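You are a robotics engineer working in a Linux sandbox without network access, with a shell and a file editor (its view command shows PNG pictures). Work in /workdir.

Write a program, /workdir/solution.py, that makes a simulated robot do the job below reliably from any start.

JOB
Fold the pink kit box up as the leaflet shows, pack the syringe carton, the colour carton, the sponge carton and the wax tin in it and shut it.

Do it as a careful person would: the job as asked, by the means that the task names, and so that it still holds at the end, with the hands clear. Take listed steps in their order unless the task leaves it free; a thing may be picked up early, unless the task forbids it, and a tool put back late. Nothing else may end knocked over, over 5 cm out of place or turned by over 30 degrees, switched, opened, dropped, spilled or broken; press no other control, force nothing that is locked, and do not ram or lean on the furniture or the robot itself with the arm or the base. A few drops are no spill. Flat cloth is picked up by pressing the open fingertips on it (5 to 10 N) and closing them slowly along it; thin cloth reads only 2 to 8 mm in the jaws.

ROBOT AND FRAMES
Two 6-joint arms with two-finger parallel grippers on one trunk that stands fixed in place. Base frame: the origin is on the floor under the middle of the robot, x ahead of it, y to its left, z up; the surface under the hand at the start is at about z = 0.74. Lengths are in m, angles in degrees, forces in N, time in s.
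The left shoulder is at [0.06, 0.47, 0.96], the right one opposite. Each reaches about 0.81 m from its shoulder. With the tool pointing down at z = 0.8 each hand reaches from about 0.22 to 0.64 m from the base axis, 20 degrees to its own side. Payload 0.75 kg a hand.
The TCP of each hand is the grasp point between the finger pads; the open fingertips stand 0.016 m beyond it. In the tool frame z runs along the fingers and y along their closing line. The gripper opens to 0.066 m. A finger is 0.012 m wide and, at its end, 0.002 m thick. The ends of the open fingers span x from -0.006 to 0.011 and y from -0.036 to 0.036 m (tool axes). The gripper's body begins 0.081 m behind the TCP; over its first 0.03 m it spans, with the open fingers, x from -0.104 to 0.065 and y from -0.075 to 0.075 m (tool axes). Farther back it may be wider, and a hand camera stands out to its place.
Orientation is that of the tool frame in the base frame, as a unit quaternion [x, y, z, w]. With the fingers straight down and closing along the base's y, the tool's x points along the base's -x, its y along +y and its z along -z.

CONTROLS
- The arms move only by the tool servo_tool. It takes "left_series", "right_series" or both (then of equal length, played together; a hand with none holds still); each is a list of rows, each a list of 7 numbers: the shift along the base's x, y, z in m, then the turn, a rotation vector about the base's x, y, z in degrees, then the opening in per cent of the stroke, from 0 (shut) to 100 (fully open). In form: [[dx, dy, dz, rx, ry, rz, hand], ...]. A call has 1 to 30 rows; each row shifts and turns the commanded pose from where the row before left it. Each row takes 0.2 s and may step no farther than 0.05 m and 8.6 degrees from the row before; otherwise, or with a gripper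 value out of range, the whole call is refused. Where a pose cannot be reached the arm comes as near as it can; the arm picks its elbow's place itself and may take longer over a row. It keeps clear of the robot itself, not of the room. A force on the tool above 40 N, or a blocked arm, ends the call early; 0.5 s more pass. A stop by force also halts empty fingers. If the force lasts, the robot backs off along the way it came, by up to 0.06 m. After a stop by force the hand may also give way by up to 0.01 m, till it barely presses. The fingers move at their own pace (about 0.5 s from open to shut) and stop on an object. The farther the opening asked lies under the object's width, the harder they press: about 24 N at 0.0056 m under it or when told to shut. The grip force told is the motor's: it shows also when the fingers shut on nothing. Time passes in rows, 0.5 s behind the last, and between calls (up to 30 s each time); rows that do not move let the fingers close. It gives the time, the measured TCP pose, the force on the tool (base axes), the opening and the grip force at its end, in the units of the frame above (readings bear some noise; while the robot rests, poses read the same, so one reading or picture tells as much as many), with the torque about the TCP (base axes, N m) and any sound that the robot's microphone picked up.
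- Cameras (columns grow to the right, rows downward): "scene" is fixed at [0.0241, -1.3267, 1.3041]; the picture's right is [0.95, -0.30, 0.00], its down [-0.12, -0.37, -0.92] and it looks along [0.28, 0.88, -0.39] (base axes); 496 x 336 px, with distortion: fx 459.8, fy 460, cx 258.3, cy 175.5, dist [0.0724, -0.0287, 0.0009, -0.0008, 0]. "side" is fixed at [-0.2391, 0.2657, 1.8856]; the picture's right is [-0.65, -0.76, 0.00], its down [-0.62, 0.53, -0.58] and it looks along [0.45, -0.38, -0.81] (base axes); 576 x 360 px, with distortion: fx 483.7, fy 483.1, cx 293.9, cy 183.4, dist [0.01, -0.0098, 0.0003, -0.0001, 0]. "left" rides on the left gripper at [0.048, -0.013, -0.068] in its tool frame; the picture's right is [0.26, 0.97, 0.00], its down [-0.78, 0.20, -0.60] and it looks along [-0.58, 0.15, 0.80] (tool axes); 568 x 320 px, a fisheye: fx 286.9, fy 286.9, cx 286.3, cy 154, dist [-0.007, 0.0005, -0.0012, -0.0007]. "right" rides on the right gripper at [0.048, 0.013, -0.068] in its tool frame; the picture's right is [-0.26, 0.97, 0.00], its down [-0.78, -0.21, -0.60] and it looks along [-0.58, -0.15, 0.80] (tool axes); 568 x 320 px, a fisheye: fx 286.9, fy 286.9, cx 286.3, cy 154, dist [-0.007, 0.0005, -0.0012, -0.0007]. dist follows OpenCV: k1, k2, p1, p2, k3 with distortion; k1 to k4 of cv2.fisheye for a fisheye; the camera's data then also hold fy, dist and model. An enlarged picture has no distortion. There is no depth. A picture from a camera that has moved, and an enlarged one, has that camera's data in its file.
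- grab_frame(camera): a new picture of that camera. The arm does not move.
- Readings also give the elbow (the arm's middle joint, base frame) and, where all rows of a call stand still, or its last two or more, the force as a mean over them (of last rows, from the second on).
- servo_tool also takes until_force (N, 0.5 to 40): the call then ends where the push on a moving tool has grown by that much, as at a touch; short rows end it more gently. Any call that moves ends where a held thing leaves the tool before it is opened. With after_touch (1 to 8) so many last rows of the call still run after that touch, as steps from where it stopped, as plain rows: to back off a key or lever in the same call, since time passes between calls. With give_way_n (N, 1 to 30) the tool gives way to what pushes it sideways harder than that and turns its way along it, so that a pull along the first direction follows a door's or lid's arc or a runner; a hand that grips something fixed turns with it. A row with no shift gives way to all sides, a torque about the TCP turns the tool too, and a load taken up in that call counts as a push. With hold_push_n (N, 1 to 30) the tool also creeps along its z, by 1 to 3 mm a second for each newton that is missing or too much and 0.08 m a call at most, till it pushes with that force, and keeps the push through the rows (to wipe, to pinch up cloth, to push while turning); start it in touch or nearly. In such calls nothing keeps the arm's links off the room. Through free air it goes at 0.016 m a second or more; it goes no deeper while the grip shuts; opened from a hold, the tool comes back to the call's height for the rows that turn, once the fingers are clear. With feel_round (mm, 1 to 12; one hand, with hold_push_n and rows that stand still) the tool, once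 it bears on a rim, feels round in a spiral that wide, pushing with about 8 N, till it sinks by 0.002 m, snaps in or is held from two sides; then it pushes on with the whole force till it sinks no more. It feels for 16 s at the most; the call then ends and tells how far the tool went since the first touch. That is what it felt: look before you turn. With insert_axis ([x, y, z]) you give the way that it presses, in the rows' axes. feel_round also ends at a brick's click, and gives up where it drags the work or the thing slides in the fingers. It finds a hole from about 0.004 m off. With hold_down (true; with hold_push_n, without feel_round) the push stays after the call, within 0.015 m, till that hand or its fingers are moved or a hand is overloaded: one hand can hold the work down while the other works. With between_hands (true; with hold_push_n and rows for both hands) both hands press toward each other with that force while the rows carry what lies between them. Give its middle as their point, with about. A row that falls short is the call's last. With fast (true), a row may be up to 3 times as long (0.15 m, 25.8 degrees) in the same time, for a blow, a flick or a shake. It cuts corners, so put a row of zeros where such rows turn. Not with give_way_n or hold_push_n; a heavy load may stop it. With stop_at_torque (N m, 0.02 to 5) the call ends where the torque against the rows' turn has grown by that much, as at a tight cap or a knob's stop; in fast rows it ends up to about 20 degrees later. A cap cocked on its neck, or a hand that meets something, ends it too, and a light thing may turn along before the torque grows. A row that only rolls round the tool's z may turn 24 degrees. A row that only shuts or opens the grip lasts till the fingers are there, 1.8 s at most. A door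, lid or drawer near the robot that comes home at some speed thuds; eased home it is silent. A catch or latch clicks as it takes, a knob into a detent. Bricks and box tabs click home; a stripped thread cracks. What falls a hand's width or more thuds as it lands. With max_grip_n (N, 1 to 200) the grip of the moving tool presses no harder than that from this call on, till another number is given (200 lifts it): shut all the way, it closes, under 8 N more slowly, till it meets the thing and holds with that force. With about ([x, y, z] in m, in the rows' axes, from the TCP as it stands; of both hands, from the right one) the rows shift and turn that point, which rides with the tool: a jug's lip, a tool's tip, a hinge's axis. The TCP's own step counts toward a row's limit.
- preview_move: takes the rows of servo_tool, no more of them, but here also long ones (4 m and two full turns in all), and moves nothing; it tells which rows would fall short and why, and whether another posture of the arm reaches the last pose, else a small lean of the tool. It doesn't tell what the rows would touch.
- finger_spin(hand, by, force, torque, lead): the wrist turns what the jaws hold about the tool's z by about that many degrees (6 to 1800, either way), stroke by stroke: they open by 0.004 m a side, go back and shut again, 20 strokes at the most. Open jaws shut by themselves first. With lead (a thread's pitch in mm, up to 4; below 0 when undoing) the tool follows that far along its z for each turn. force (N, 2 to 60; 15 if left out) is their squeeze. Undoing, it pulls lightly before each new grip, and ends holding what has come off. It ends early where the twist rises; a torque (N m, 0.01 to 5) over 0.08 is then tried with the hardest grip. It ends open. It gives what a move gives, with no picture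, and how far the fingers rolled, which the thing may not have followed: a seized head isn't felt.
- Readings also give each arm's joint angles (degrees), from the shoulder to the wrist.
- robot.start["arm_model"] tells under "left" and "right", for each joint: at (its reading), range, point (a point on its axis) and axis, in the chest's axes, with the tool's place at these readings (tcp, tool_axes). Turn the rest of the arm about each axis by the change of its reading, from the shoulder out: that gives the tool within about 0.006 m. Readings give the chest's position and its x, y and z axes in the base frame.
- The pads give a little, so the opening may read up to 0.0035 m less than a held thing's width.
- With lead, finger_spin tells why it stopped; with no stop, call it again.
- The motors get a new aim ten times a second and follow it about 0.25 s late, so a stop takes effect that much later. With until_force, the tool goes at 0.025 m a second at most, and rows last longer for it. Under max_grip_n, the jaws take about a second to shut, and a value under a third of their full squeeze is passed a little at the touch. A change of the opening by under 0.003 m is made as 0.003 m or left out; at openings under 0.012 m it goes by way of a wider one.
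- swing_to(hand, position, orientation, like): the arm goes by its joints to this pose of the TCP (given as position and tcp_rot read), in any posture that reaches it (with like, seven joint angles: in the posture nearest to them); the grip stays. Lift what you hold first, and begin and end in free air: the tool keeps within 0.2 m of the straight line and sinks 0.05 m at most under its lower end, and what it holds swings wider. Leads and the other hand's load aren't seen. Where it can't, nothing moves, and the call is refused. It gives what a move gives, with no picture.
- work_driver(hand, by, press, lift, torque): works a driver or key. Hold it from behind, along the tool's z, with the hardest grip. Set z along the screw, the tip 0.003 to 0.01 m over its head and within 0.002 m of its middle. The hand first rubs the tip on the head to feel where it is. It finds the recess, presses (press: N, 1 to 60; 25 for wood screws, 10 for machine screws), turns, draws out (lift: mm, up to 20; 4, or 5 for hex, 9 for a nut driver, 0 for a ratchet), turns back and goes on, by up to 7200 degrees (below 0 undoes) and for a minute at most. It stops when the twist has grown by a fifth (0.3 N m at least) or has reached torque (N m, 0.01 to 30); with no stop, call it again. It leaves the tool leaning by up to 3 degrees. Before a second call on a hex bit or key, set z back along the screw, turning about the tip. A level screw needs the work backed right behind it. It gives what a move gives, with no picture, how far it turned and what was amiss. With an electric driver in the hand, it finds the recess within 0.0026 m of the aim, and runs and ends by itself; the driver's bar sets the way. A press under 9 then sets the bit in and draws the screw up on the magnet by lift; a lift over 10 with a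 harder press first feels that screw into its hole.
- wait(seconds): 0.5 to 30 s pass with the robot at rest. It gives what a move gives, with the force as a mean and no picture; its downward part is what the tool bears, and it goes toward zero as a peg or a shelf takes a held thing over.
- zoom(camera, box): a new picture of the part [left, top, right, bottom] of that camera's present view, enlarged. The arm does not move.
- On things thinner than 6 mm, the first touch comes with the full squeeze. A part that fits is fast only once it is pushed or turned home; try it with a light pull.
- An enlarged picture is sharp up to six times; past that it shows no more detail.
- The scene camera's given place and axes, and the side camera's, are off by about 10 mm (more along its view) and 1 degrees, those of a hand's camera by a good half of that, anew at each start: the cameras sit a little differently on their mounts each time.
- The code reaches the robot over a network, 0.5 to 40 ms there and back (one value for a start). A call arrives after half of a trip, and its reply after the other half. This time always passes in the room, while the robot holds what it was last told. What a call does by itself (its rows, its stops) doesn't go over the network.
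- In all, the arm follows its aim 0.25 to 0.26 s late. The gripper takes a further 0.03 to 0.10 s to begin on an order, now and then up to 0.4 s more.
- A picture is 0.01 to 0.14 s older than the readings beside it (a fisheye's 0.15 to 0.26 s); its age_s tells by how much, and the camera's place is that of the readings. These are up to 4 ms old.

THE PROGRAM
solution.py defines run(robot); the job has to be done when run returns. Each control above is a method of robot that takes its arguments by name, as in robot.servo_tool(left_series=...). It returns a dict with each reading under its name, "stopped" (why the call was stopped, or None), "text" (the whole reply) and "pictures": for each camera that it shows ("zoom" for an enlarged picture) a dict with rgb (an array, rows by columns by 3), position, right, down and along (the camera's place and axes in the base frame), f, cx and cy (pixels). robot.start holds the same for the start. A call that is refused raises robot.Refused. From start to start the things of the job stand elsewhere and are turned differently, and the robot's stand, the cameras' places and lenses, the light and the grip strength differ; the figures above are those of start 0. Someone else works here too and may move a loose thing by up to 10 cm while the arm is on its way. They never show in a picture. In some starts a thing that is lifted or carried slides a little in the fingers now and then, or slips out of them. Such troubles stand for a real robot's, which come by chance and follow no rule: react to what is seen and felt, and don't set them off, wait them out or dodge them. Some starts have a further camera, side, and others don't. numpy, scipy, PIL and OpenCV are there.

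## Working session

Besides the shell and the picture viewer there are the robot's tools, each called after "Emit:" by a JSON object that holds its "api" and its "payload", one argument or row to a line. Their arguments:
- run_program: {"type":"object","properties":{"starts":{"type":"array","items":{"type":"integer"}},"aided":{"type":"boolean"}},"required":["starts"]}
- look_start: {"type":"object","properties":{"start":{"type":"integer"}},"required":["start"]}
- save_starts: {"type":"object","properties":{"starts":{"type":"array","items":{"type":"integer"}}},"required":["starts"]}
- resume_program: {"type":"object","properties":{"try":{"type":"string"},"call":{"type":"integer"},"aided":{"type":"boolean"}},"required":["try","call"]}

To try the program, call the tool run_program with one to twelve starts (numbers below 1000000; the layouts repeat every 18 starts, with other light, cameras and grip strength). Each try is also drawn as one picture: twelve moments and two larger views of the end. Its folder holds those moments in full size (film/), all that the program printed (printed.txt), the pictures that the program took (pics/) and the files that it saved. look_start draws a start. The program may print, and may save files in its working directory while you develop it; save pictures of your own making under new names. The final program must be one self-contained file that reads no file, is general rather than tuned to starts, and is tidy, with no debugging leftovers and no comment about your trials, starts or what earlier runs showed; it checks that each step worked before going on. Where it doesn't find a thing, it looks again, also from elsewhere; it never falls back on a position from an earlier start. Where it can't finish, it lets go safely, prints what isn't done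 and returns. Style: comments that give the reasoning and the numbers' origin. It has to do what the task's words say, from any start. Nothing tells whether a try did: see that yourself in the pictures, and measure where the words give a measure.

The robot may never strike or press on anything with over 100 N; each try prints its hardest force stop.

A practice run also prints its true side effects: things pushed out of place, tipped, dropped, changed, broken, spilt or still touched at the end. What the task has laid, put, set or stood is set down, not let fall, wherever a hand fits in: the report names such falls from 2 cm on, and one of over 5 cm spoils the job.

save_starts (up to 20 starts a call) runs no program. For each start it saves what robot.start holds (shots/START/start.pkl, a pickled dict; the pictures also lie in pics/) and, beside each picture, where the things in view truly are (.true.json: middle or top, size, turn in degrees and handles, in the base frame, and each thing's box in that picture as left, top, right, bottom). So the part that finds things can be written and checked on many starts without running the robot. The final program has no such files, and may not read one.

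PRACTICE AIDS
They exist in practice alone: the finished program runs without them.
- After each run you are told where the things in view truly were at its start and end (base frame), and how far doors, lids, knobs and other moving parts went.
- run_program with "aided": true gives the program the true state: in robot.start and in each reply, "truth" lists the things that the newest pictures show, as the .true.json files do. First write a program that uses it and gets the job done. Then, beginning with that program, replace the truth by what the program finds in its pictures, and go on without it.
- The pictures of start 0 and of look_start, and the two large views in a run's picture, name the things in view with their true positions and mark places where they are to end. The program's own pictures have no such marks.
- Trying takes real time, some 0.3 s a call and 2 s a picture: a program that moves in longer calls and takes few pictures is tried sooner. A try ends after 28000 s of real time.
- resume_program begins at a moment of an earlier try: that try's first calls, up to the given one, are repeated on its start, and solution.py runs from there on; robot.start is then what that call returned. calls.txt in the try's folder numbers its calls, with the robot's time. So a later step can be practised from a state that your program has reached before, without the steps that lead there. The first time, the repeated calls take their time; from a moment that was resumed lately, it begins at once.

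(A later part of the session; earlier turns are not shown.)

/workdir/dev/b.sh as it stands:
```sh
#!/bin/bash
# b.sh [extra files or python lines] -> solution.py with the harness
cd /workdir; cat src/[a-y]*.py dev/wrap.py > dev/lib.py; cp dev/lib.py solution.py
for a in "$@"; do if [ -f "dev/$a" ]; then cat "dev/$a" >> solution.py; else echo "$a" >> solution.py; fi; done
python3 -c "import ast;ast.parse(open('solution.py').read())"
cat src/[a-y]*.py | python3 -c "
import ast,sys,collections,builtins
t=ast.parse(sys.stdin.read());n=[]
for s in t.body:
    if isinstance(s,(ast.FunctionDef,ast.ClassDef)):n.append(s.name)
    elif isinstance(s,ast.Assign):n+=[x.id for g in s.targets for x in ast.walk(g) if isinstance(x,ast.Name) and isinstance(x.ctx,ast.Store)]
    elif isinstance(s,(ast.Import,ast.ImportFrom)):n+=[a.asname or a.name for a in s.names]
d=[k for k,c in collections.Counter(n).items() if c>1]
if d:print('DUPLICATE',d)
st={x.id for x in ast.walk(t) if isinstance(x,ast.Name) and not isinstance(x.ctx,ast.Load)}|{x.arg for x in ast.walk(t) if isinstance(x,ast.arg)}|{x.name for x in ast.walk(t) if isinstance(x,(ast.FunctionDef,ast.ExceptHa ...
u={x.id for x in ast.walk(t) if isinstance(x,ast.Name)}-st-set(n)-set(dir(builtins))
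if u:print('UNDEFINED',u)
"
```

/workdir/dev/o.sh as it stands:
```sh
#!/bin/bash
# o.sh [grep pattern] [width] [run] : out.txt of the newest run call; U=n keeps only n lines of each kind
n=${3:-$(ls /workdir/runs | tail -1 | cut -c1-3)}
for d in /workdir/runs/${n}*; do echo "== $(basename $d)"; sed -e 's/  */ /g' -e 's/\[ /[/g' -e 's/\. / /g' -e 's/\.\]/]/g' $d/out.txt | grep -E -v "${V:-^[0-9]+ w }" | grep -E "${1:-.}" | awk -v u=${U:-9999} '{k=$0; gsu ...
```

Emit:
{"api": "run_program", "payload": {
  "starts": [200,213,230],
  "aided": true
}}

```text
start 200: the program ran to its end; ended at 2071 s after 744 calls; force stops 0; side effects: none; picture: runs/096_start200/film.png
truly, at the start (base frame, m): pink kit box middle [0.343, -0.167, 0.741], turned -150.0 degrees; syringe carton middle [0.519, 0.048, 0.749], turned -4.0 degrees; pink kit box inside top [0.343, -0.168, 0.743], turned -150.0 degrees; colour carton middle [0.516, 0.186, 0.749], turned -10.0 degrees; sponge carton middle [0.302, 0.185, 0.749], turned 41.0 degrees; wax tin middle [0.332, 0.087, 0.749], turned 174.0 degrees; pink kit box front wall middle [0.292, -0.08, 0.741], turned to -0.0 degrees (shut 90.0, open 0.0); pink kit box wall top middle [0.278, -0.057, 0.741], turned to -0.0 degrees (shut 90.0, open 0.0); pink kit box inner wall middle [0.265, -0.034, 0.741], turned to 0.0 degrees (shut 90.0, open 0.0); pink kit box right front ear middle [0.192, -0.136, 0.741], turned to -0.0 degrees (shut 90.0, open 0.0); pink kit box right side middle [0.243, -0.225, 0.741], turned to 0.0 degrees (shut 90.0, open 0.0); pink kit box left front ear middle [0.39, -0.02, 0.741], turned to -0.0 degrees (shut 90.0, open 0.0); pink kit box left side middle [0.442, -0.108, 0.741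], turned to 0.0 degrees (shut 90.0, open 0.0); pink kit box back wall middle [0.393, -0.253, 0.741], turned to -0.0 degrees (shut 90.0, open 0.0); pink kit box right back ear middle [0.294, -0.311, 0.741], turned to 0.0 degrees (shut 90.0, open 0.0); pink kit box left back ear middle [0.492, -0.195, 0.741], turned to 0.0 degrees (shut 90.0, open 0.0)
truly, at the end (base frame, m): pink kit box middle [0.391, -0.035, 0.742], turned -177.0 degrees; syringe carton middle [0.361, 0.305, 0.749], turned 91.0 degrees; pink kit box inside top [0.391, -0.037, 0.743], turned -177.0 degrees; colour carton middle [0.562, 0.192, 0.749], turned -30.0 degrees; sponge carton middle [0.266, 0.22, 0.749], turned 1.0 degrees; wax tin middle [0.275, 0.303, 0.749], turned 38.0 degrees; pink kit box wall top middle [0.386, 0.038, 0.789], turned to 87.7 degrees (shut 90.0, open 0.0); pink kit box right front ear middle [0.324, 0.034, 0.765], turned to 89.6 degrees (shut 90.0, open 0.0); pink kit box inner wall middle [0.386, 0.034, 0.766], turned to 91.4 degrees (shut 90.0, open 0.0); pink kit box front wall middle [0.386, 0.041, 0.765], turned to 89.4 degrees (shut 90.0, open 0.0); pink kit box right side middle [0.299, -0.041, 0.765], turned to 90.6 degrees (shut 90.0, open 0.0); pink kit box left front ear middle [0.448, 0.041, 0.765], turned to 89.6 degrees (shut 90.0, open 0.0); pink kit box right back ear middle [0.33, -0.111, 0.765], turned to 92.1 degrees (shut 90.0, open 0.0); pink kit box left side middle [0.482, -0.03, 0.765], turned to 90.6 degrees (shut 90.0, open 0.0); pink kit box left back ear middle [0.46, -0.104, 0.765], turned to 92.5 degrees (shut 90.0, open 0.0); pink kit box back wall middle [0.396, -0.136, 0.741], turned to -0.0 degrees (shut 90.0, open 0.0)
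truly, parts that move: pink kit box front wall turns from 90 (shut) to 0 (open) degrees: -0 at the start, -0.1 to 92.5 on the way, 89.4 at the end; pink kit box wall top turns from 90 (shut) to 0 (open) degrees: -0 at the start, -0.7 to 89.2 on the way, 87.7 at the end; pink kit box inner wall turns from 90 (shut) to 0 (open) degrees: 0 at the start, 0 to 139.3 on the way, 91.4 at the end; pink kit box right front ear turns from 90 (shut) to 0 (open) degrees: -0 at the start, -23.6 to 155.5 on the way, 89.6 at the end; pink kit box right side turns from 90 (shut) to 0 (open) degrees: 0 at the start, 0 to 146.3 on the way, 90.6 at the end; pink kit box left front ear turns from 90 (shut) to 0 (open) degrees: -0 at the start, -24.6 to 149.6 on the way, 89.6 at the end; pink kit box left side turns from 90 (shut) to 0 (open) degrees: 0 at the start, 0 to 146.6 on the way, 90.6 at the end; pink kit box back wall turns from 90 (shut) to 0 (open) degrees: -0 at the start, -0.8 to 0.5 on the way, -0 at the end
fold sides: the box is not where it was

start 213: the program ran to its end; ended at 1799 s after 647 calls; force stops 0; side effects: none; picture: runs/096_start213/film.png
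truly, at the start (base frame, m): pink kit box middle [0.462, -0.205, 0.741], turned 165.0 degrees; syringe carton middle [0.554, 0.132, 0.749], turned 100.0 degrees; pink kit box inside top [0.462, -0.206, 0.743], turned 165.0 degrees; colour carton middle [0.346, 0.058, 0.749], turned 123.0 degrees; sponge carton middle [0.225, 0.106, 0.749], turned -139.0 degrees; wax tin middle [0.33, 0.158, 0.749], turned -89.0 degrees; pink kit box right front ear middle [0.377, -0.076, 0.741], turned to -0.0 degrees (shut 90.0, open 0.0); pink kit box right side middle [0.351, -0.175, 0.741], turned to 0.0 degrees (shut 90.0, open 0.0); pink kit box front wall middle [0.488, -0.108, 0.741], turned to -0.0 degrees (shut 90.0, open 0.0); pink kit box wall top middle [0.495, -0.082, 0.741], turned to -0.0 degrees (shut 90.0, open 0.0); pink kit box inner wall middle [0.502, -0.056, 0.741], turned to 0.0 degrees (shut 90.0, open 0.0); pink kit box right back ear middle [0.325, -0.271, 0.741], turned to 0.0 degrees (shut 90.0, open 0.0); pink kit box back wall middle [0.436, -0.302, 0.741], turned to -0.0 degrees (shut 90.0, open 0.0); pink kit box left front ear middle [0.6, -0.136, 0.741], turned to -0.0 degrees (shut 90.0, open 0.0); pink kit box left side middle [0.573, -0.235, 0.741], turned to 0.0 degrees (shut 90.0, open 0.0); pink kit box right lid wing middle [0.309, -0.369, 0.741], turned to 0.0 degrees (shut 90.0, open 0.0)
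truly, at the end (base frame, m): pink kit box middle [0.381, -0.032, 0.742], turned -179.0 degrees; syringe carton middle [0.588, 0.168, 0.749], turned 180.0 degrees; pink kit box inside top [0.381, -0.034, 0.743], turned -179.0 degrees; colour carton middle [0.612, 0.276, 0.749], turned 60.0 degrees; sponge carton middle [0.263, 0.229, 0.749], turned 120.0 degrees; wax tin middle [0.31, 0.302, 0.749], turned -121.0 degrees; pink kit box wall top middle [0.38, 0.042, 0.789], turned to 88.2 degrees (shut 90.0, open 0.0); pink kit box right front ear middle [0.317, 0.04, 0.765], turned to 89.6 degrees (shut 90.0, open 0.0); pink kit box inner wall middle [0.38, 0.038, 0.766], turned to 90.9 degrees (shut 90.0, open 0.0); pink kit box front wall middle [0.379, 0.045, 0.765], turned to 89.4 degrees (shut 90.0, open 0.0); pink kit box right side middle [0.29, -0.034, 0.765], turned to 90.5 degrees (shut 90.0, open 0.0); pink kit box left front ear middle [0.442, 0.043, 0.765], turned to 89.6 degrees (shut 90.0, open 0.0); pink kit box right back ear middle [0.318, -0.105, 0.765], turned to 93.7 degrees (shut 90.0, open 0.0); pink kit box left side middle [0.472, -0.03, 0.765], turned to 90.7 degrees (shut 90.0, open 0.0); pink kit box left back ear middle [0.447, -0.103, 0.765], turned to 91.7 degrees (shut 90.0, open 0.0); pink kit box back wall middle [0.383, -0.132, 0.742], turned to -0.0 degrees (shut 90.0, open 0.0)
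truly, parts that move: pink kit box right front ear turns from 90 (shut) to 0 (open) degrees: -0 at the start, -22.8 to 151.4 on the way, 89.6 at the end; pink kit box right side turns from 90 (shut) to 0 (open) degrees: 0 at the start, 0 to 144.2 on the way, 90.5 at the end; pink kit box front wall turns from 90 (shut) to 0 (open) degrees: -0 at the start, -0.1 to 91 on the way, 89.4 at the end; pink kit box wall top turns from 90 (shut) to 0 (open) degrees: -0 at the start, -0 to 89.7 on the way, 88.2 at the end; pink kit box inner wall turns from 90 (shut) to 0 (open) degrees: 0 at the start, -0.1 to 136.7 on the way, 90.9 at the end; pink kit box right back ear turns from 90 (shut) to 0 (open) degrees: 0 at the start, -22.8 to 156.6 on the way, 93.7 at the end; pink kit box back wall turns from 90 (shut) to 0 (open) degrees: -0 at the start, -0.6 to 0.2 on the way, -0 at the end; pink kit box left front ear turns from 90 (shut) to 0 (open) degrees: -0 at the start, -27.8 to 148.5 on the way, 89.6 at the end

start 230: the program ran to its end; ended at 1691 s after 588 calls; force stops 0; side effects: none; picture: runs/096_start230/film.png
truly, at the start (base frame, m): pink kit box middle [0.384, -0.12, 0.741], turned -173.0 degrees; syringe carton middle [0.552, 0.119, 0.749], turned 110.0 degrees; pink kit box inside top [0.384, -0.122, 0.743], turned -173.0 degrees; colour carton middle [0.406, 0.301, 0.749], turned -33.0 degrees; sponge carton middle [0.345, 0.138, 0.749], turned -32.0 degrees; wax tin middle [0.239, 0.263, 0.749], turned 119.0 degrees; pink kit box inner wall middle [0.365, 0.032, 0.741], turned to 0.0 degrees (shut 90.0, open 0.0); pink kit box wall top middle [0.368, 0.006, 0.741], turned to -0.0 degrees (shut 90.0, open 0.0);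 pink kit box right front ear middle [0.257, -0.032, 0.741], turned to -0.0 degrees (shut 90.0, open 0.0); pink kit box front wall middle [0.372, -0.021, 0.741], turned to -0.0 degrees (shut 90.0, open 0.0); pink kit box right side middle [0.269, -0.134, 0.741], turned to 0.0 degrees (shut 90.0, open 0.0); pink kit box left front ear middle [0.485, -0.004, 0.741], turned to -0.0 degrees (shut 90.0, open 0.0); pink kit box right back ear middle [0.282, -0.233, 0.741], turned to 0.0 degrees (shut 90.0, open 0.0); pink kit box back wall middle [0.396, -0.22, 0.741], turned to -0.0 degrees (shut 90.0, open 0.0); pink kit box left side middle [0.498, -0.106, 0.741], turned to 0.0 degrees (shut 90.0, open 0.0); pink kit box left back ear middle [0.51, -0.205, 0.741], turned to 0.0 degrees (shut 90.0, open 0.0)
truly, at the end (base frame, m): pink kit box middle [0.374, -0.036, 0.742], turned 180.0 degrees; syringe carton middle [0.573, 0.152, 0.749], turned 150.0 degrees; pink kit box inside top [0.374, -0.038, 0.743], turned 180.0 degrees; colour carton middle [0.406, 0.301, 0.749], turned -33.0 degrees; sponge carton middle [0.325, 0.255, 0.749], turned 180.0 degrees; wax tin middle [0.239, 0.263, 0.749], turned 119.0 degrees; pink kit box wall top middle [0.375, 0.037, 0.789], turned to 88.7 degrees (shut 90.0, open 0.0); pink kit box right front ear middle [0.313, 0.037, 0.765], turned to 89.6 degrees (shut 90.0, open 0.0); pink kit box inner wall middle [0.375, 0.033, 0.766], turned to 90.5 degrees (shut 90.0, open 0.0); pink kit box front wall middle [0.375, 0.04, 0.765], turned to 89.4 degrees (shut 90.0, open 0.0); pink kit box right side middle [0.283, -0.036, 0.765], turned to 90.6 degrees (shut 90.0, open 0.0); pink kit box left front ear middle [0.437, 0.037, 0.765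], turned to 89.6 degrees (shut 90.0, open 0.0); pink kit box right back ear middle [0.309, -0.108, 0.765], turned to 93.6 degrees (shut 90.0, open 0.0); pink kit box left side middle [0.466, -0.037, 0.765], turned to 90.4 degrees (shut 90.0, open 0.0); pink kit box left back ear middle [0.439, -0.109, 0.765], turned to 92.4 degrees (shut 90.0, open 0.0); pink kit box back wall middle [0.374, -0.137, 0.741], turned to -0.0 degrees (shut 90.0, open 0.0)
truly, parts that move: pink kit box inner wall turns from 90 (shut) to 0 (open) degrees: 0 at the start, 0 to 136.9 on the way, 90.5 at the end; pink kit box wall top turns from 90 (shut) to 0 (open) degrees: -0 at the start, -0 to 90.2 on the way, 88.7 at the end; pink kit box right front ear turns from 90 (shut) to 0 (open) degrees: -0 at the start, -23 to 155.3 on the way, 89.6 at the end; pink kit box front wall turns from 90 (shut) to 0 (open) degrees: -0 at the start, -0.1 to 92.6 on the way, 89.4 at the end; pink kit box right side turns from 90 (shut) to 0 (open) degrees: 0 at the start, 0 to 146 on the way, 90.6 at the end; pink kit box left front ear turns from 90 (shut) to 0 (open) degrees: -0 at the start, -11.7 to 147.5 on the way, 89.6 at the end; pink kit box right back ear turns from 90 (shut) to 0 (open) degrees: 0 at the start, -23.4 to 156.6 on the way, 93.6 at the end; pink kit box back wall turns from 90 (shut) to 0 (open) degrees: -0 at the start, -0.5 to 0.4 on the way, -0 at the end
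```

```bash
cd /workdir; sed -e 's/  */ /g' runs/096_start200/out.txt | grep -v -E '^[0-9]+ w ' | awk '$1>=395' | sed -n 1,40p | cut -c1-170; cd dev; ./o.sh 'STEP|TROUBLE|END' 200
```

```text
401 draw_arc ns -1 to 38
403 see r ok 338/0.93 [402 -70 -4] err [-1.4 -2.3 -0.9] wt=3(-0)?4 iw=-3(0)?5 ns=17(17)?5
405 see r ok 129/0.86 [402 -69 -4] err [-1. -1. -0.9] wt=3(-0)?4 iw=-3(0)?5 ns=17(17)?4
420 draw_arc ns 17 to 69
422 see r ok 324/0.91 [408 -71 -4] err [-1.6 -2.4 -0.5] wt=3(0)?4 iw=-3(0)?5 ns=34(35)
424 see r ok 136/0.87 [408 -71 -4] err [-1.7 -1.9 -0.5] wt=3(0)?3 iw=-3(0)?4
437 draw_arc ns 35 to 100
439 see r ok 326/0.93 [434 -75 -6] err [-0.4 -4. -0.9] wt=3(0)?3 iw=-3(0)?4 ns=53(54)
441 see r ok 151/0.88 [434 -73 -6] err [-1.2 -2. -0.9] wt=3(0)?3 iw=-3(0)?4
453 draw_arc ns 54 to 152
455 see r ok 437/0.95 [468 -83 -8] err [-0.5 -4.6 -0.3] wt=3(0)?3 iw=-3(0)?4 ns=80(81) nfe=-2(-1) nbe=-1(-1)
455 best_place [400 -70 -4] room 21
457 see r ok 253/0.92 [468 -82 -8] err [-0.9 -3.3 -0.3] wt=3(0)?3 iw=-3(0)?4
468 see r ok 255/0.92 [399 -71 -4] err [-0.9 -3.6 -0.5] wt=3(0)?3 iw=-3(0)?4
468 carry [399, -71, -4]
470 see r ok 126/0.86 [399 -69 -4] err [-1.4 -1.7 -0.6] wt=3(0)
480 draw_arc ns 80 to 152
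482 see r ok 436/0.95 [433 -77 -7] err [-0.6 -4.7 -0.8] wt=3(0) iw=-3(0)?4 ns=84(84) nfe=-2(-0) nbe=-1(-0)
484 see r ok 123/0.85 [432 -73 -7] err [-1.6 -1.4 -0.8] wt=3(0) iw=-3(0)?3
497 draw_arc ns 84 to 160
499 see r ok 444/0.93 [469 -83 -10] err [-0.5 -3.8 -0.3] wt=3(0) iw=-3(0)?3 ns=86(87) nfe=-12(-11) nbe=-11(-11)
499 best_place [390 -30 4] room 21
510 pick col l True at [520 182 169] err [ 4. -4.3 -0.7] lean 0 w 41.0 G 8.9
523 bring [560 192 150]
528 see r ok 280/0.91 [469 -82 -10] err [-0.8 -3.3 -0.2] wt=3(0) iw=-3(0)?3
542 see r ok 267/0.90 [391 -33 4] err [-1.6 -4. -0. ] wt=3(0)
542 carry [391, -33, 4]
545 see r ok 225/0.91 [391 -32 4] err [-1. -2.9 -0.1] wt=3(0) fs=86(86)
547 see r ok 489/0.92 [391 -32 4] err [-1.1 -3.1 -0.2] wt=3(0) ns=85(85)
547 STEP 3 fold_ears t=1477 cpu=90
550 see l ok 147/0.88 [394 -32 4] err [ 1.2 -3.6 -0.3] wt=3(0)
557 see r ok 486/0.93 [392 -33 4] err [ 0. -3.9 -0.3] wt=3(0)
559 see r ok 149/0.88 [391 -32 4] err [-1.6 -3. 0. ] wt=3(0)
567 sweep_ear nbe to 154
569 see r ok 331/0.87 [391 -32 4] err [-1.6 -4.1 0.1] wt=3(-0) nbe=89(92)?17
571 see r ok 326/0.91 [392 -31 4] err [-0.7 -3.1 -0.2] wt=3(-0) nbe=95(92)
573 see r ok 266/0.93 [391 -31 4] err [-0.9 -3. -0.1] wt=3(-0)
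575 see r ok 194/0.85 [391 -30 4] err [-0.9 -2.2 -0.3] wt=3(-0)
584 sweep_ear fbe to 154
586 see r ok 209/0.90 [392 -30 4] err [-0.1 -3.5 -0.7] wt=3(-0) fs=85(81) fbe=94(93)
== 096_start200
0 STEP 0 survey t=0 cpu=1
49 STEP 1 clear_the_table t=98 cpu=12
117 STEP 2 fold_sides t=238 cpu=34
264 TROUBLE Trouble('the box is not where it was') hover<carry<ensure<raise_panel<fold_sides<attempt
547 STEP 3 fold_ears t=1477 cpu=90
626 STEP 4 raise_front t=1741 cpu=94
687 STEP 5 roll_front t=1945 cpu=96
744 END t=2071 cpu=97
== 096_start213
0 STEP 0 survey t=0 cpu=1
68 STEP 1 clear_the_table t=131 cpu=14
157 STEP 2 fold_sides t=310 cpu=39
447 STEP 3 fold_ears t=1199 cpu=70
530 STEP 4 raise_front t=1472 cpu=73
589 STEP 5 roll_front t=1672 cpu=75
647 END t=1799 cpu=76
== 096_start230
0 STEP 0 survey t=0 cpu=1
49 STEP 1 clear_the_table t=103 cpu=13
73 STEP 2 fold_sides t=159 cpu=21
387 STEP 3 fold_ears t=1091 cpu=67
468 STEP 4 raise_front t=1360 cpu=70
529 STEP 5 roll_front t=1569 cpu=72
588 END t=1691 cpu=73
```

```bash
cd /workdir; sed -e 's/  */ /g' runs/096_start200/out.txt | grep -v -E '^[0-9]+ w ' | awk '$1>=117 && $1<395' | cut -c1-180
```

```text
117 STEP 2 fold_sides t=238 cpu=34
117 best_place [ 350 -100 8] room 21
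117 best_place [310 -90 30] room 16
130 see r ok 266/0.91 [ 314 -103 30] err [-3.2 -1.7 -0.6]
130 drag [314, -103, 30]
155 draw_arc fs 0 to 38
157 see r ok 226/0.87 [ 312 -104 30] err [-2.1 -1.7 -1.1] fs=16(17)?7
159 see r ok 123/0.85 [ 311 -103 30] err [-2.3 -0.6 -0.9] fs=17(17)?5
161 see r ok 92/0.82 [ 311 -102 30] err [-2.5 0.1 -1. ] fs=17(17)?4
175 draw_arc fs 17 to 69
177 see r ok 219/0.87 [ 307 -109 31] err [-1.8 -2.8 -0.3] fs=33(32)?10
179 see r ok 104/0.83 [ 306 -108 31] err [-2. -0.8 -0.2] fs=32(32)?9
182 see r ok 170/0.76 [ 306 -107 31] err [-1.5 0.1 -0.2] fs=33(32)?5
185 see r ok 81/0.79 [ 305 -107 31] err [-1.9 0.1 -0.4] fs=32(32)
202 draw_arc fs 32 to 97
204 see r ok 218/0.89 [ 290 -121 32] err [-1.9 -2.9 -0.4] fs=45(41)?9
206 see r FAIL 35/0.25 [ 290 -121 32] err [-1.9 -2.9 -0.4] fs=45(41)?9
209 see r ok 177/0.82 [ 288 -120 32] err [-3.1 -0.4 -0.2] fs=41(41)?4
212 see r ok 87/0.81 [ 289 -119 32] err [-1.6 0.2 -0.5] fs=41(41)
226 draw_arc fs 41 to 108
228 see r ok 208/0.90 [ 267 -139 33] err [-2.8 -1.5 -0.8] fs=58(60) ns=-1(0)?11
228 best_place [330 -90 12] room 23
228 best_place [300 -80 33] room 12
230 see r ok 137/0.87 [ 267 -138 33] err [-1.7 -1.6 -0.9] ns=-1(0)?11
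239 see r ok 247/0.90 [296 -80 33] err [-2.5 -1.2 -0.4] ns=-1(0)?7
239 drag [296, -80, 33]
241 see r ok 111/0.83 [295 -77 32] err [-1.5 2. -0.8] ns=-1(0)?7
255 draw_arc fs 59 to 152
257 see r ok 203/0.85 [282 -93 34] err [ 2.1 -2.1 -1.5] fs=79(73) ffe=-0(0)?7 fbe=-6(0)?8 ns=1(0)?5
259 see r ok 81/0.74 [282 -90 34] err [ 3.2 -0.3 -0.8] fs=79(73) ffe=0(0) fbe=-1(0)?4 ns=1(0)?5
261 see r ok 217/0.91 [278 -94 34] err [-2.5 -1.3 -0.5] ns=1(0)?5
261 best_place [330 -80 8] room 21
264 see r ok 87/0.66 [282 -86 34] err [ 6.4 3. -0.7] fs=77(73) ns=1(0)?7
264 TROUBLE Trouble('the box is not where it was') hover<carry<ensure<raise_panel<fold_sides<attempt
267 see r ok 174/0.87 [280 -95 34] err [-1.5 -3.1 -0.8] fs=73(73)?18 ns=-11(0)?18
269 see r ok 214/0.90 [278 -95 34] err [-1.9 -1.9 -0.5] fs=72(73)?12 ns=-11(0)?16
272 see r ok 109/0.80 [278 -96 35] err [-3.1 -2.2 -0.4] fs=71(73)?5 ns=-2(0)?6
274 see r ok 219/0.82 [279 -95 34] err [-1.3 -2.5 -0.6] fs=71(73)?4 ns=-2(0)?6
276 see r ok 235/0.91 [278 -95 34] err [-2.6 -1.7 -0.5] fs=71(73) ns=-2(0)?5
277 best_place [330 -80 8] room 21
280 see r ok 258/0.86 [278 -93 34] err [-1.2 -0.4 -0.7] ns=-1(0)
292 carry [331, -82, 8]
306 draw_arc fs 71 to 152
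308 see r ok 198/0.86 [305 -84 10] err [ 2. 0.6 -1.4] fs=84(80) ffe=-8(-1)?11 fbe=-7(-1)?10
310 see r FAIL 60/0.44 [305 -84 10] err [ 2. 0.6 -1.4] wt=-1(0)?12 iw=-1(-)?15 fs=84(80) ffe=-8(-1)?11 fbe=-7(-1)?10
312 see r ok 174/0.90 [302 -88 10] err [-1.1 -2.5 -1.1] wt=-0(0)?10 iw=-1(-)?12 ffe=-8(-1)?11 fbe=-1(-1)
314 see r ok 101/0.78 [300 -77 9] err [-1.4 8.7 -1.6] wt=1(0)?8 iw=-3(0)?9 ffe=-2(-1)
316 see r ok 101/0.83 [301 -84 10] err [-1.8 1.7 -1.4] wt=2(0)?7 iw=-3(0)?8
330 draw_arc fs 79 to 160
332 see r ok 187/0.84 [269 -95 12] err [ 1.9 1.3 -0.5] wt=2(0)?7 iw=-3(0)?8 fs=88(83) ffe=-0(-1)?4 fbe=-6(-1)?9
334 see r ok 78/0.77 [265 -95 12] err [-1.2 2.2 -0.3] wt=1(0)?6 iw=-3(0)?8 fbe=-6(-1)?9
334 best_place [330 -70 4] room 20
336 see r ok 90/0.82 [265 -97 12] err [-1.7 0.8 -0.4] wt=2(0)?6 iw=-3(0)?7 fbe=-6(-1)?9
345 see r ok 253/0.92 [331 -71 4] err [-2.2 -3.4 -1. ] wt=2(-0)?5 iw=-3(0)?7 fbe=-1(-1)
345 carry [331, -71, 4]
347 see r ok 108/0.84 [332 -65 4] err [-1.4 2.2 -1.2] wt=2(-0)?5 iw=-3(0)?6
359 draw_arc fs 84 to 160
361 see r ok 261/0.93 [306 -75 6] err [-2. -2.5 -0.3] wt=2(-0)?5 iw=-3(0)?6 fs=87(88) ffe=-11(-11) fbe=-11(-11)
361 best_place [400 -70 -4] room 21
363 see r ok 105/0.81 [307 -73 6] err [-1.3 -1.2 -0.5] wt=3(-0)?4 iw=-3(0)?6
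375 see r ok 240/0.92 [399 -72 -4] err [-0.4 -4.1 -0.9] wt=3(-0)?4 iw=-3(0)?5
375 carry [399, -72, -4]
377 see r ok 132/0.86 [399 -70 -4] err [-1.1 -1.7 -1. ] wt=3(-0)?4 iw=-3(0)?5
```

```bash
cd /workdir/dev; ./b.sh "RESUME='/workdir/runs/095_start200/s3.pkl'" "def PRE(j):
    j.box.expect('far side', 86, 1); j.attempt(j.fold_sides, ('near side', 'far side'))" "LAST=5"; tail -5 ../solution.py
```

```text
        P('EXC', traceback.format_exc()[-700:]); Pk(open('sx.pkl', 'wb')).dump((job, SPY.n, SPY.truth, k))
RESUME='/workdir/runs/095_start200/s3.pkl'
def PRE(j):
    j.box.expect('far side', 86, 1); j.attempt(j.fold_sides, ('near side', 'far side'))
LAST=5
```

Emit:
{"api": "resume_program", "payload": {
  "try": "095_start200",
  "call": 416,
  "aided": true
}}

```text
start 200: the program ran to its end; ended at 1992 s after 312 calls; force stops 0; side effects: none; picture: runs/097_start200/film.png
truly, at the start (base frame, m): pink kit box middle [0.343, -0.167, 0.741], turned -150.0 degrees; syringe carton middle [0.519, 0.048, 0.749], turned -4.0 degrees; pink kit box inside top [0.343, -0.168, 0.743], turned -150.0 degrees; colour carton middle [0.516, 0.186, 0.749], turned -10.0 degrees; sponge carton middle [0.302, 0.185, 0.749], turned 41.0 degrees; wax tin middle [0.332, 0.087, 0.749], turned 174.0 degrees; pink kit box front wall middle [0.292, -0.08, 0.741], turned to -0.0 degrees (shut 90.0, open 0.0); pink kit box wall top middle [0.278, -0.057, 0.741], turned to -0.0 degrees (shut 90.0, open 0.0); pink kit box inner wall middle [0.265, -0.034, 0.741], turned to 0.0 degrees (shut 90.0, open 0.0); pink kit box right front ear middle [0.192, -0.136, 0.741], turned to -0.0 degrees (shut 90.0, open 0.0); pink kit box right side middle [0.243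, -0.225, 0.741], turned to 0.0 degrees (shut 90.0, open 0.0); pink kit box left front ear middle [0.39, -0.02, 0.741], turned to -0.0 degrees (shut 90.0, open 0.0); pink kit box left side middle [0.442, -0.108, 0.741], turned to 0.0 degrees (shut 90.0, open 0.0); pink kit box back wall middle [0.393, -0.253, 0.741], turned to -0.0 degrees (shut 90.0, open 0.0); pink kit box right back ear middle [0.294, -0.311, 0.741], turned to 0.0 degrees (shut 90.0, open 0.0); pink kit box left back ear middle [0.492, -0.195, 0.741], turned to 0.0 degrees (shut 90.0, open 0.0)
truly, at the end (base frame, m): pink kit box middle [0.374, -0.04, 0.742], turned -177.0 degrees; syringe carton middle [0.385, 0.362, 0.749], turned 0.0 degrees; pink kit box inside top [0.374, -0.042, 0.743], turned -177.0 degrees; colour carton middle [0.362, 0.278, 0.749], turned -89.0 degrees; sponge carton middle [0.268, 0.219, 0.749], turned 1.0 degrees; wax tin middle [0.276, 0.303, 0.749], turned 143.0 degrees; pink kit box wall top middle [0.37, 0.033, 0.789], turned to 87.8 degrees (shut 90.0, open 0.0); pink kit box right front ear middle [0.308, 0.029, 0.765], turned to 89.6 degrees (shut 90.0, open 0.0); pink kit box inner wall middle [0.37, 0.029, 0.766], turned to 91.3 degrees (shut 90.0, open 0.0); pink kit box front wall middle [0.37, 0.036, 0.765], turned to 89.4 degrees (shut 90.0, open 0.0); pink kit box right side middle [0.283, -0.046, 0.765], turned to 89.9 degrees (shut 90.0, open 0.0); pink kit box left front ear middle [0.432, 0.036, 0.765], turned to 89.6 degrees (shut 90.0, open 0.0); pink kit box right back ear middle [0.313, -0.117, 0.765], turned to 90.7 degrees (shut 90.0, open 0.0); pink kit box left side middle [0.465, -0.035, 0.765], turned to 90.0 degrees (shut 90.0, open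 0.0); pink kit box left back ear middle [0.443, -0.108, 0.765], turned to 93.2 degrees (shut 90.0, open 0.0); pink kit box back wall middle [0.38, -0.141, 0.742], turned to -0.1 degrees (shut 90.0, open 0.0)
truly, parts that move: pink kit box front wall turns from 90 (shut) to 0 (open) degrees: -0 at the start, -0.1 to 92.1 on the way, 89.4 at the end; pink kit box wall top turns from 90 (shut) to 0 (open) degrees: -0 at the start, -0.2 to 89.3 on the way, 87.8 at the end; pink kit box inner wall turns from 90 (shut) to 0 (open) degrees: 0 at the start, 0 to 136.4 on the way, 91.3 at the end; pink kit box right front ear turns from 90 (shut) to 0 (open) degrees: -0 at the start, -24.8 to 153.3 on the way, 89.6 at the end; pink kit box right side turns from 90 (shut) to 0 (open) degrees: 0 at the start, 0 to 146.7 on the way, 89.9 at the end; pink kit box left front ear turns from 90 (shut) to 0 (open) degrees: -0 at the start, -27.8 to 147.9 on the way, 89.6 at the end; pink kit box left side turns from 90 (shut) to 0 (open) degrees: 0 at the start, 0 to 147.9 on the way, 90 at the end; pink kit box back wall turns from 90 (shut) to 0 (open) degrees: -0 at the start, -0.6 to 0.7 on the way, -0.1 at the end
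```

```bash
cd /workdir/dev; ./o.sh 'STEP|TROUBLE|END|draw_arc|EXC|fs=|stopped|servo' 150
```

```text
== 097_start200
444 see r ok 253/0.92 [471 -88 -11] err [-0.2 -4 -0.7] fs=86(72) ffe=-1(-)?5 fw=-6(-)?8
454 see r ok 231/0.88 [391 -29 4] err [-1.5 -1.8 -1 ] fs=85(72) ffe=-1(-0)?5 fw=-7(-)?7
457 see r ok 185/0.90 [391 -30 4] err [-1 -2.4 -1.2] fs=72(72) ffe=-1(-0)?4 fw=-5(-)?6
488 draw_arc fs 72 to 152
490 see r ok 253/0.93 [303 -74 1] err [-1.4 -1.7 -1 ] fs=81(82) ffe=-1(-1) fbe=-2(-1) fw=-4(-)?4
504 draw_arc fs 81 to 159
506 see r ok 286/0.93 [280 -77 2] err [-1.7 -1.7 -0.3] fs=88(88) ffe=-13(-13) fbe=-14(-14) nfe=-11(-6)
523 see r ok 234/0.92 [371 -37 3] err [-1 -1.7 -0.7] fs=86(87) nfe=-11(-8)
525 STEP 3 fold_ears t=1404 cpu=21
564 see r ok 198/0.89 [373 -37 4] err [-0.3 -4.1 -0.4] fs=85(82) fbe=95(93)
569 see r ok 145/0.87 [372 -35 4] err [-1.6 -1.5 -0.5] fs=85(82)
577 see l ok 460/0.93 [375 -35 4] err [1.1 -3.4 -0.3] fs=85(82)
579 see l ok 210/0.89 [376 -36 4] err [2 -3.7 -0.4] fs=85(82)
607 STEP 4 raise_front t=1669 cpu=24
632 draw_arc iw 0 to 40
670 STEP 5 roll_front t=1873 cpu=26
705 see r ok 91/0.79 [375 -42 2] err [1.2 -0.2 -0.8] fs=83(90) ffe=93(90) ns=81(90)
714 ! servo_tool heard:click, click
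728 see l ok 99/0.82 [370 -38 3] err [-3.4 1.9 0 ] fs=83(90) ffe=93(90) ns=81(90)
728 END t=1992 cpu=26
```

```bash
cd /workdir; cat src/[a-y]*.py > solution.py; cp solution.py dev/final_2.py; diff dev/final_1.py solution.py; python3 -c "import ast;ast.parse(open('solution.py').read())"; wc solution.py; awk 'length>120' solution.py | wc -l; grep -n -i -E "open\(|pickle|truth|\btrial|start [0-9]|debug|todo|print\(" solution.py; sed -n 1,40p solution.py
```

```text
1991,1992c1991,2003
<         for name in ('far side', 'near side'):
<             self.raise_panel(Compass(name, 46.7, 0, 90, 30), 85, 91, 160)
---
>         box, sides = self.box, ('far side', 'near side')
>         for _ in range(3):
>             for name in sides:
>                 self.raise_panel(Compass(name, 46.7, 0, 90, 30), 85, 91, 160)
>             # A shift of the blank can pass for a steeper side, so both are measured again at rest.
>             self.ensure(self.ear_needs() + self.front_needs())
>             self.park(self.left)
>             for name in sides:
>                 box.expect(name, box[name], 8)
>                 self.observe(self.right, name)
>             if min(box[name] for name in sides) > 81:
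>                 return
>         raise Trouble('the sides do not stay up')
  2508  17016 129952 solution.py
0
2497:                print('%s: %s' % (step.__name__.replace('_', ' '), failure))
2508:    print('Not done: %s.' % ', '.join(what for _, what, _ in steps) if steps else 'The box is packed and shut.')
"""Folds the pink kit box as its leaflet shows, packs the four things in it and shuts it.

Lengths are in mm, angles in degrees, forces in N. The world frame is the base frame with z = 0 on
the table top. The box frame has its origin under the middle of the box's base, u across the box
away from the robot, v toward the front wall (the robot's left) and z up.

The arms are read several degrees wrong, so the program first calibrates them on the flat blank,
whose outline is known, and from then on follows the box and every crease with the hand cameras.
"""
import copy
import itertools
import re
from contextlib import suppress
from functools import cached_property

import cv2
import numpy as np
from scipy.ndimage import map_coordinates
from scipy.optimize import least_squares
from scipy.spatial import cKDTree
from scipy.spatial.transform import Rotation

X, Y, Z = np.eye(3)
inv, norm = np.linalg.inv, np.linalg.norm
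TABLE = 740.0  # height of the table top in the base frame, from the task


class Trouble(Exception):
    """A step did not work out. It is tried again from what the cameras then show."""


# ---------------------------------------------------------------------------------------- geometry

def unit(deg):
    return np.stack([np.cos(np.radians(deg)), np.sin(np.radians(deg))], -1)


def heading(v):
    return np.degrees(np.arctan2(v[..., 1], v[..., 0]))
```

Emit:
{"api": "run_program", "payload": {
  "starts": [300,301,302,303,304,305,306,307,308,309,310,311],
  "aided": false
}}

```text
start 300: the program ran to its end; ended at 3454 s after 1325 calls; force stops 0; side effects: none; picture: runs/098_start300/film.png
truly, at the start (base frame, m): pink kit box middle [0.264, -0.184, 0.741], turned -170.0 degrees; syringe carton middle [0.368, 0.061, 0.749], turned 7.0 degrees; pink kit box inside top [0.264, -0.185, 0.743], turned -170.0 degrees; colour carton middle [0.359, 0.231, 0.749], turned 80.0 degrees; sponge carton middle [0.495, 0.06, 0.749], turned 150.0 degrees; wax tin middle [0.243, 0.14, 0.749], turned -43.0 degrees; pink kit box left side middle [0.377, -0.164, 0.741], turned to 0.0 degrees (shut 90.0, open 0.0); pink kit box left front ear middle [0.36, -0.063, 0.741], turned to -0.0 degrees (shut 90.0, open 0.0); pink kit box front wall middle [0.247, -0.085, 0.741], turned to -0.0 degrees (shut 90.0, open 0.0); pink kit box wall top middle [0.242, -0.058, 0.741], turned to -0.0 degrees (shut 90.0, open 0.0); pink kit box inner wall middle [0.238, -0.032, 0.741], turned to 0.0 degrees (shut 90.0, open 0.0); pink kit box left back ear middle [0.394, -0.263, 0.741], turned to 0.0 degrees (shut 90.0, open 0.0); pink kit box back wall middle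 [0.28, -0.282, 0.741], turned to -0.0 degrees (shut 90.0, open 0.0); pink kit box right side middle [0.15, -0.203, 0.741], turned to 0.0 degrees (shut 90.0, open 0.0); pink kit box right back ear middle [0.167, -0.301, 0.741], turned to 0.0 degrees (shut 90.0, open 0.0); pink kit box left lid wing middle [0.4, -0.361, 0.741], turned to 0.0 degrees (shut 90.0, open 0.0)
truly, at the end (base frame, m): pink kit box middle [0.385, 0.062, 0.741], turned 177.0 degrees; syringe carton middle [0.387, 0.016, 0.752], turned -3.0 degrees; pink kit box inside top [0.385, 0.061, 0.743], turned 177.0 degrees; colour carton middle [0.388, 0.085, 0.752], turned -93.0 degrees; sponge carton middle [0.441, 0.068, 0.752], turned 87.0 degrees; wax tin middle [0.338, 0.078, 0.752], turned -32.0 degrees; pink kit box wall top middle [0.389, 0.136, 0.789], turned to 88.1 degrees (shut 90.0, open 0.0); pink kit box right front ear middle [0.326, 0.139, 0.765], turned to 89.6 degrees (shut 90.0, open 0.0); pink kit box front wall middle [0.389, 0.139, 0.765], turned to 89.4 degrees (shut 90.0, open 0.0); pink kit box lid flap middle [0.388, 0.128, 0.773], turned to 88.0 degrees (shut 90.0, open 0.0); pink kit box inner wall middle [0.388, 0.132, 0.766], turned to 91.0 degrees (shut 90.0, open 0.0); pink kit box left front ear middle [0.451, 0.133, 0.765], turned to 89.6 degrees (shut 90.0, open 0.0); box leaflet middle [0.607, -0.317, 0.873], turned -90.0 degrees; pink kit box right lid wing middle [0.3, 0.063, 0.773], turned to 95.7 degrees (shut 90.0, open 0.0); pink kit box right side middle [0.293, 0.067, 0.765], turned to 89.1 degrees (shut 90.0, open 0.0); pink kit box lid middle [0.385, 0.055, 0.79], turned to 91.3 degrees (shut 90.0, open 0.0)
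truly, parts that move: pink kit box left side turns from 90 (shut) to 0 (open) degrees: 0 at the start, 0 to 140.1 on the way, 89.1 at the end; pink kit box left front ear turns from 90 (shut) to 0 (open) degrees: -0 at the start, -11.7 to 148.1 on the way, 89.6 at the end; pink kit box front wall turns from 90 (shut) to 0 (open) degrees: -0 at the start, -0.1 to 91.7 on the way, 89.4 at the end; pink kit box wall top turns from 90 (shut) to 0 (open) degrees: -0 at the start, -0.3 to 90.2 on the way, 88.1 at the end; pink kit box inner wall turns from 90 (shut) to 0 (open) degrees: 0 at the start, 0 to 131.8 on the way, 91 at the end; pink kit box left back ear turns from 90 (shut) to 0 (open) degrees: 0 at the start, -11.7 to 156.5 on the way, 89.4 at the end; pink kit box back wall turns from 90 (shut) to 0 (open) degrees: -0 at the start, -0.8 to 90.5 on the way, 87.2 at the end; pink kit box right side turns from 90 (shut) to 0 (open) degrees: 0 at the start, 0 to 144.8 on the way, 89.1 at the end
The box is packed and shut.

start 301: the program ran to its end; ended at 3111 s after 1159 calls; force stops 0; side effects: none; picture: runs/098_start301/film.png
truly, at the start (base frame, m): pink kit box middle [0.32, -0.265, 0.741], turned 175.0 degrees; syringe carton middle [0.494, -0.053, 0.749], turned -146.0 degrees; pink kit box inside top [0.32, -0.267, 0.743], turned 175.0 degrees; colour carton middle [0.322, -0.03, 0.749], turned -94.0 degrees; sponge carton middle [0.246, 0.02, 0.749], turned -150.0 degrees; wax tin middle [0.384, 0.056, 0.749], turned 152.0 degrees; pink kit box left back ear middle [0.427, -0.374, 0.741], turned to 0.0 degrees (shut 90.0, open 0.0); pink kit box left lid wing middle [0.409, -0.471, 0.741], turned to 0.0 degrees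 (shut 90.0, open 0.0); pink kit box back wall middle [0.312, -0.365, 0.741], turned to -0.0 degrees (shut 90.0, open 0.0); pink kit box lid middle [0.304, -0.46, 0.741], turned to 0.0 degrees (shut 90.0, open 0.0); pink kit box left side middle [0.435, -0.275, 0.741], turned to 0.0 degrees (shut 90.0, open 0.0); box leaflet middle [0.66, -0.382, 0.873], turned -94.0 degrees; pink kit box lid flap middle [0.297, -0.55, 0.741], turned to 0.0 degrees (shut 90.0, open 0.0); pink kit box right back ear middle [0.198, -0.355, 0.741], turned to 0.0 degrees (shut 90.0, open 0.0); pink kit box right lid wing middle [0.2, -0.454, 0.741], turned to 0.0 degrees (shut 90.0, open 0.0); pink kit box inner wall middle [0.333, -0.112, 0.741], turned to 0.0 degrees (shut 90.0, open 0.0)
truly, at the end (base frame, m): pink kit box middle [0.361, 0.041, 0.741], turned -177.0 degrees; syringe carton middle [0.365, -0.01, 0.752], turned -177.0 degrees; pink kit box inside top [0.361, 0.04, 0.743], turned -177.0 degrees; colour carton middle [0.357, 0.059, 0.752], turned 93.0 degrees; sponge carton middle [0.412, 0.051, 0.752], turned 93.0 degrees; wax tin middle [0.308, 0.049, 0.752], turned 110.0 degrees; pink kit box wall top middle [0.357, 0.115, 0.789], turned to 89.3 degrees (shut 90.0, open 0.0); pink kit box right front ear middle [0.294, 0.111, 0.765], turned to 89.6 degrees (shut 90.0, open 0.0); pink kit box front wall middle [0.356, 0.118, 0.765], turned to 89.4 degrees (shut 90.0, open 0.0); pink kit box lid flap middle [0.357, 0.106, 0.772], turned to 87.7 degrees (shut 90.0, open 0.0); pink kit box inner wall middle [0.357, 0.111, 0.765], turned to 89.8 degrees (shut 90.0, open 0.0); pink kit box left front ear middle [0.419, 0.118, 0.765], turned to 89.6 degrees (shut 90.0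, open 0.0); pink kit box lid middle [0.361, 0.034, 0.79], turned to 91.8 degrees (shut 90.0, open 0.0); pink kit box right lid wing middle [0.275, 0.033, 0.772], turned to 92.9 degrees (shut 90.0, open 0.0); pink kit box right side middle [0.269, 0.036, 0.765], turned to 89.4 degrees (shut 90.0, open 0.0); box leaflet middle [0.66, -0.382, 0.873], turned -94.0 degrees
truly, parts that move: pink kit box left back ear turns from 90 (shut) to 0 (open) degrees: 0 at the start, -27.8 to 154.5 on the way, 89.4 at the end; pink kit box left lid wing turns from 90 (shut) to 0 (open) degrees: 0 at the start, 0 to 162.4 on the way, 96.6 at the end; pink kit box back wall turns from 90 (shut) to 0 (open) degrees: -0 at the start, -0.8 to 90.6 on the way, 87.2 at the end; pink kit box lid turns from 90 (shut) to 0 (open) degrees: 0 at the start, -0.5 to 91.8 on the way, 91.8 at the end; pink kit box left side turns from 90 (shut) to 0 (open) degrees: 0 at the start, 0 to 146 on the way, 89.3 at the end; pink kit box lid flap turns from 90 (shut) to 0 (open) degrees: 0 at the start, 0 to 105.7 on the way, 87.7 at the end; pink kit box right back ear turns from 90 (shut) to 0 (open) degrees: 0 at the start, -23.5 to 152.9 on the way, 89.4 at the end; pink kit box right lid wing turns from 90 (shut) to 0 (open) degrees: 0 at the start, 0 to 155.5 on the way, 92.9 at the end
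The box is packed and shut.

start 302: the program ran to its end; ended at 2813 s after 1045 calls; force stops 0; side effects: none; picture: runs/098_start302/film.png
truly, at the start (base frame, m): pink kit box middle [0.384, -0.12, 0.741], turned -173.0 degrees; syringe carton middle [0.552, 0.119, 0.749], turned 110.0 degrees; pink kit box inside top [0.384, -0.122, 0.743], turned -173.0 degrees; colour carton middle [0.406, 0.301, 0.749], turned -33.0 degrees; sponge carton middle [0.345, 0.138, 0.749], turned -32.0 degrees; wax tin middle [0.239, 0.263, 0.749], turned 119.0 degrees; pink kit box right front ear middle [0.257, -0.032, 0.741], turned to -0.0 degrees (shut 90.0, open 0.0); pink kit box right side middle [0.269, -0.134, 0.741], turned to 0.0 degrees (shut 90.0, open 0.0); pink kit box front wall middle [0.372, -0.02, 0.741], turned to -0.0 degrees (shut 90.0, open 0.0); pink kit box wall top middle [0.368, 0.006, 0.741], turned to -0.0 degrees (shut 90.0, open 0.0); pink kit box inner wall middle [0.365, 0.032, 0.741], turned to 0.0 degrees (shut 90.0, open 0.0); pink kit box right back ear middle [0.282, -0.233, 0.741], turned to 0.0 degrees (shut 90.0, open 0.0); pink kit box back wall middle [0.396, -0.22, 0.741], turned to -0.0 degrees (shut 90.0, open 0.0); pink kit box left front ear middle [0.485, -0.004, 0.741], turned to -0.0 degrees (shut 90.0, open 0.0); pink kit box left side middle [0.498, -0.106, 0.741], turned to 0.0 degrees (shut 90.0, open 0.0); pink kit box left back ear middle [0.51, -0.205, 0.741], turned to 0.0 degrees (shut 90.0, open 0.0)
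truly, at the end (base frame, m): pink kit box middle [0.352, 0.039, 0.741], turned -179.0 degrees; pink kit box inside top [0.353, 0.037, 0.743], turned -179.0 degrees; colour carton middle [0.349, 0.06, 0.752], turned -89.0 degrees; sponge carton middle [0.403, 0.047, 0.752], turned -90.0 degrees; wax tin middle [0.302, 0.05, 0.752], turned -91.0 degrees; pink kit box wall top middle [0.352, 0.112, 0.789], turned to 88.2 degrees (shut 90.0, open 0.0); pink kit box right front ear middle [0.29, 0.111, 0.765], turned to 89.6 degrees (shut 90.0, open 0.0); pink kit box front wall middle [0.352, 0.116, 0.765], turned to 89.4 degrees (shut 90.0, open 0.0); pink kit box lid flap middle [0.352, 0.104, 0.771], turned to 87.5 degrees (shut 90.0, open 0.0); pink kit box inner wall middle [0.352, 0.108, 0.766], turned to 90.9 degrees (shut 90.0, open 0.0); pink kit box left front ear middle [0.414, 0.113, 0.765], turned to 89.6 degrees (shut 90.0, open 0.0); pink kit box lid middle [0.353, 0.032, 0.789], turned to 92.0 degrees (shut 90.0, open 0.0); pink kit box right lid wing middle [0.268, 0.034, 0.772], turned to 97.1 degrees (shut 90.0, open 0.0); pink kit box right side middle [0.261, 0.038, 0.765], turned to 90.7 degrees (shut 90.0, open 0.0); pink kit box left lid wing middle [0.437, 0.036, 0.772], turned to 96.7 degrees (shut 90.0, open 0.0); pink kit box left side middle [0.444, 0.04, 0.765], turned to 90.8 degrees (shut 90.0, open 0.0)
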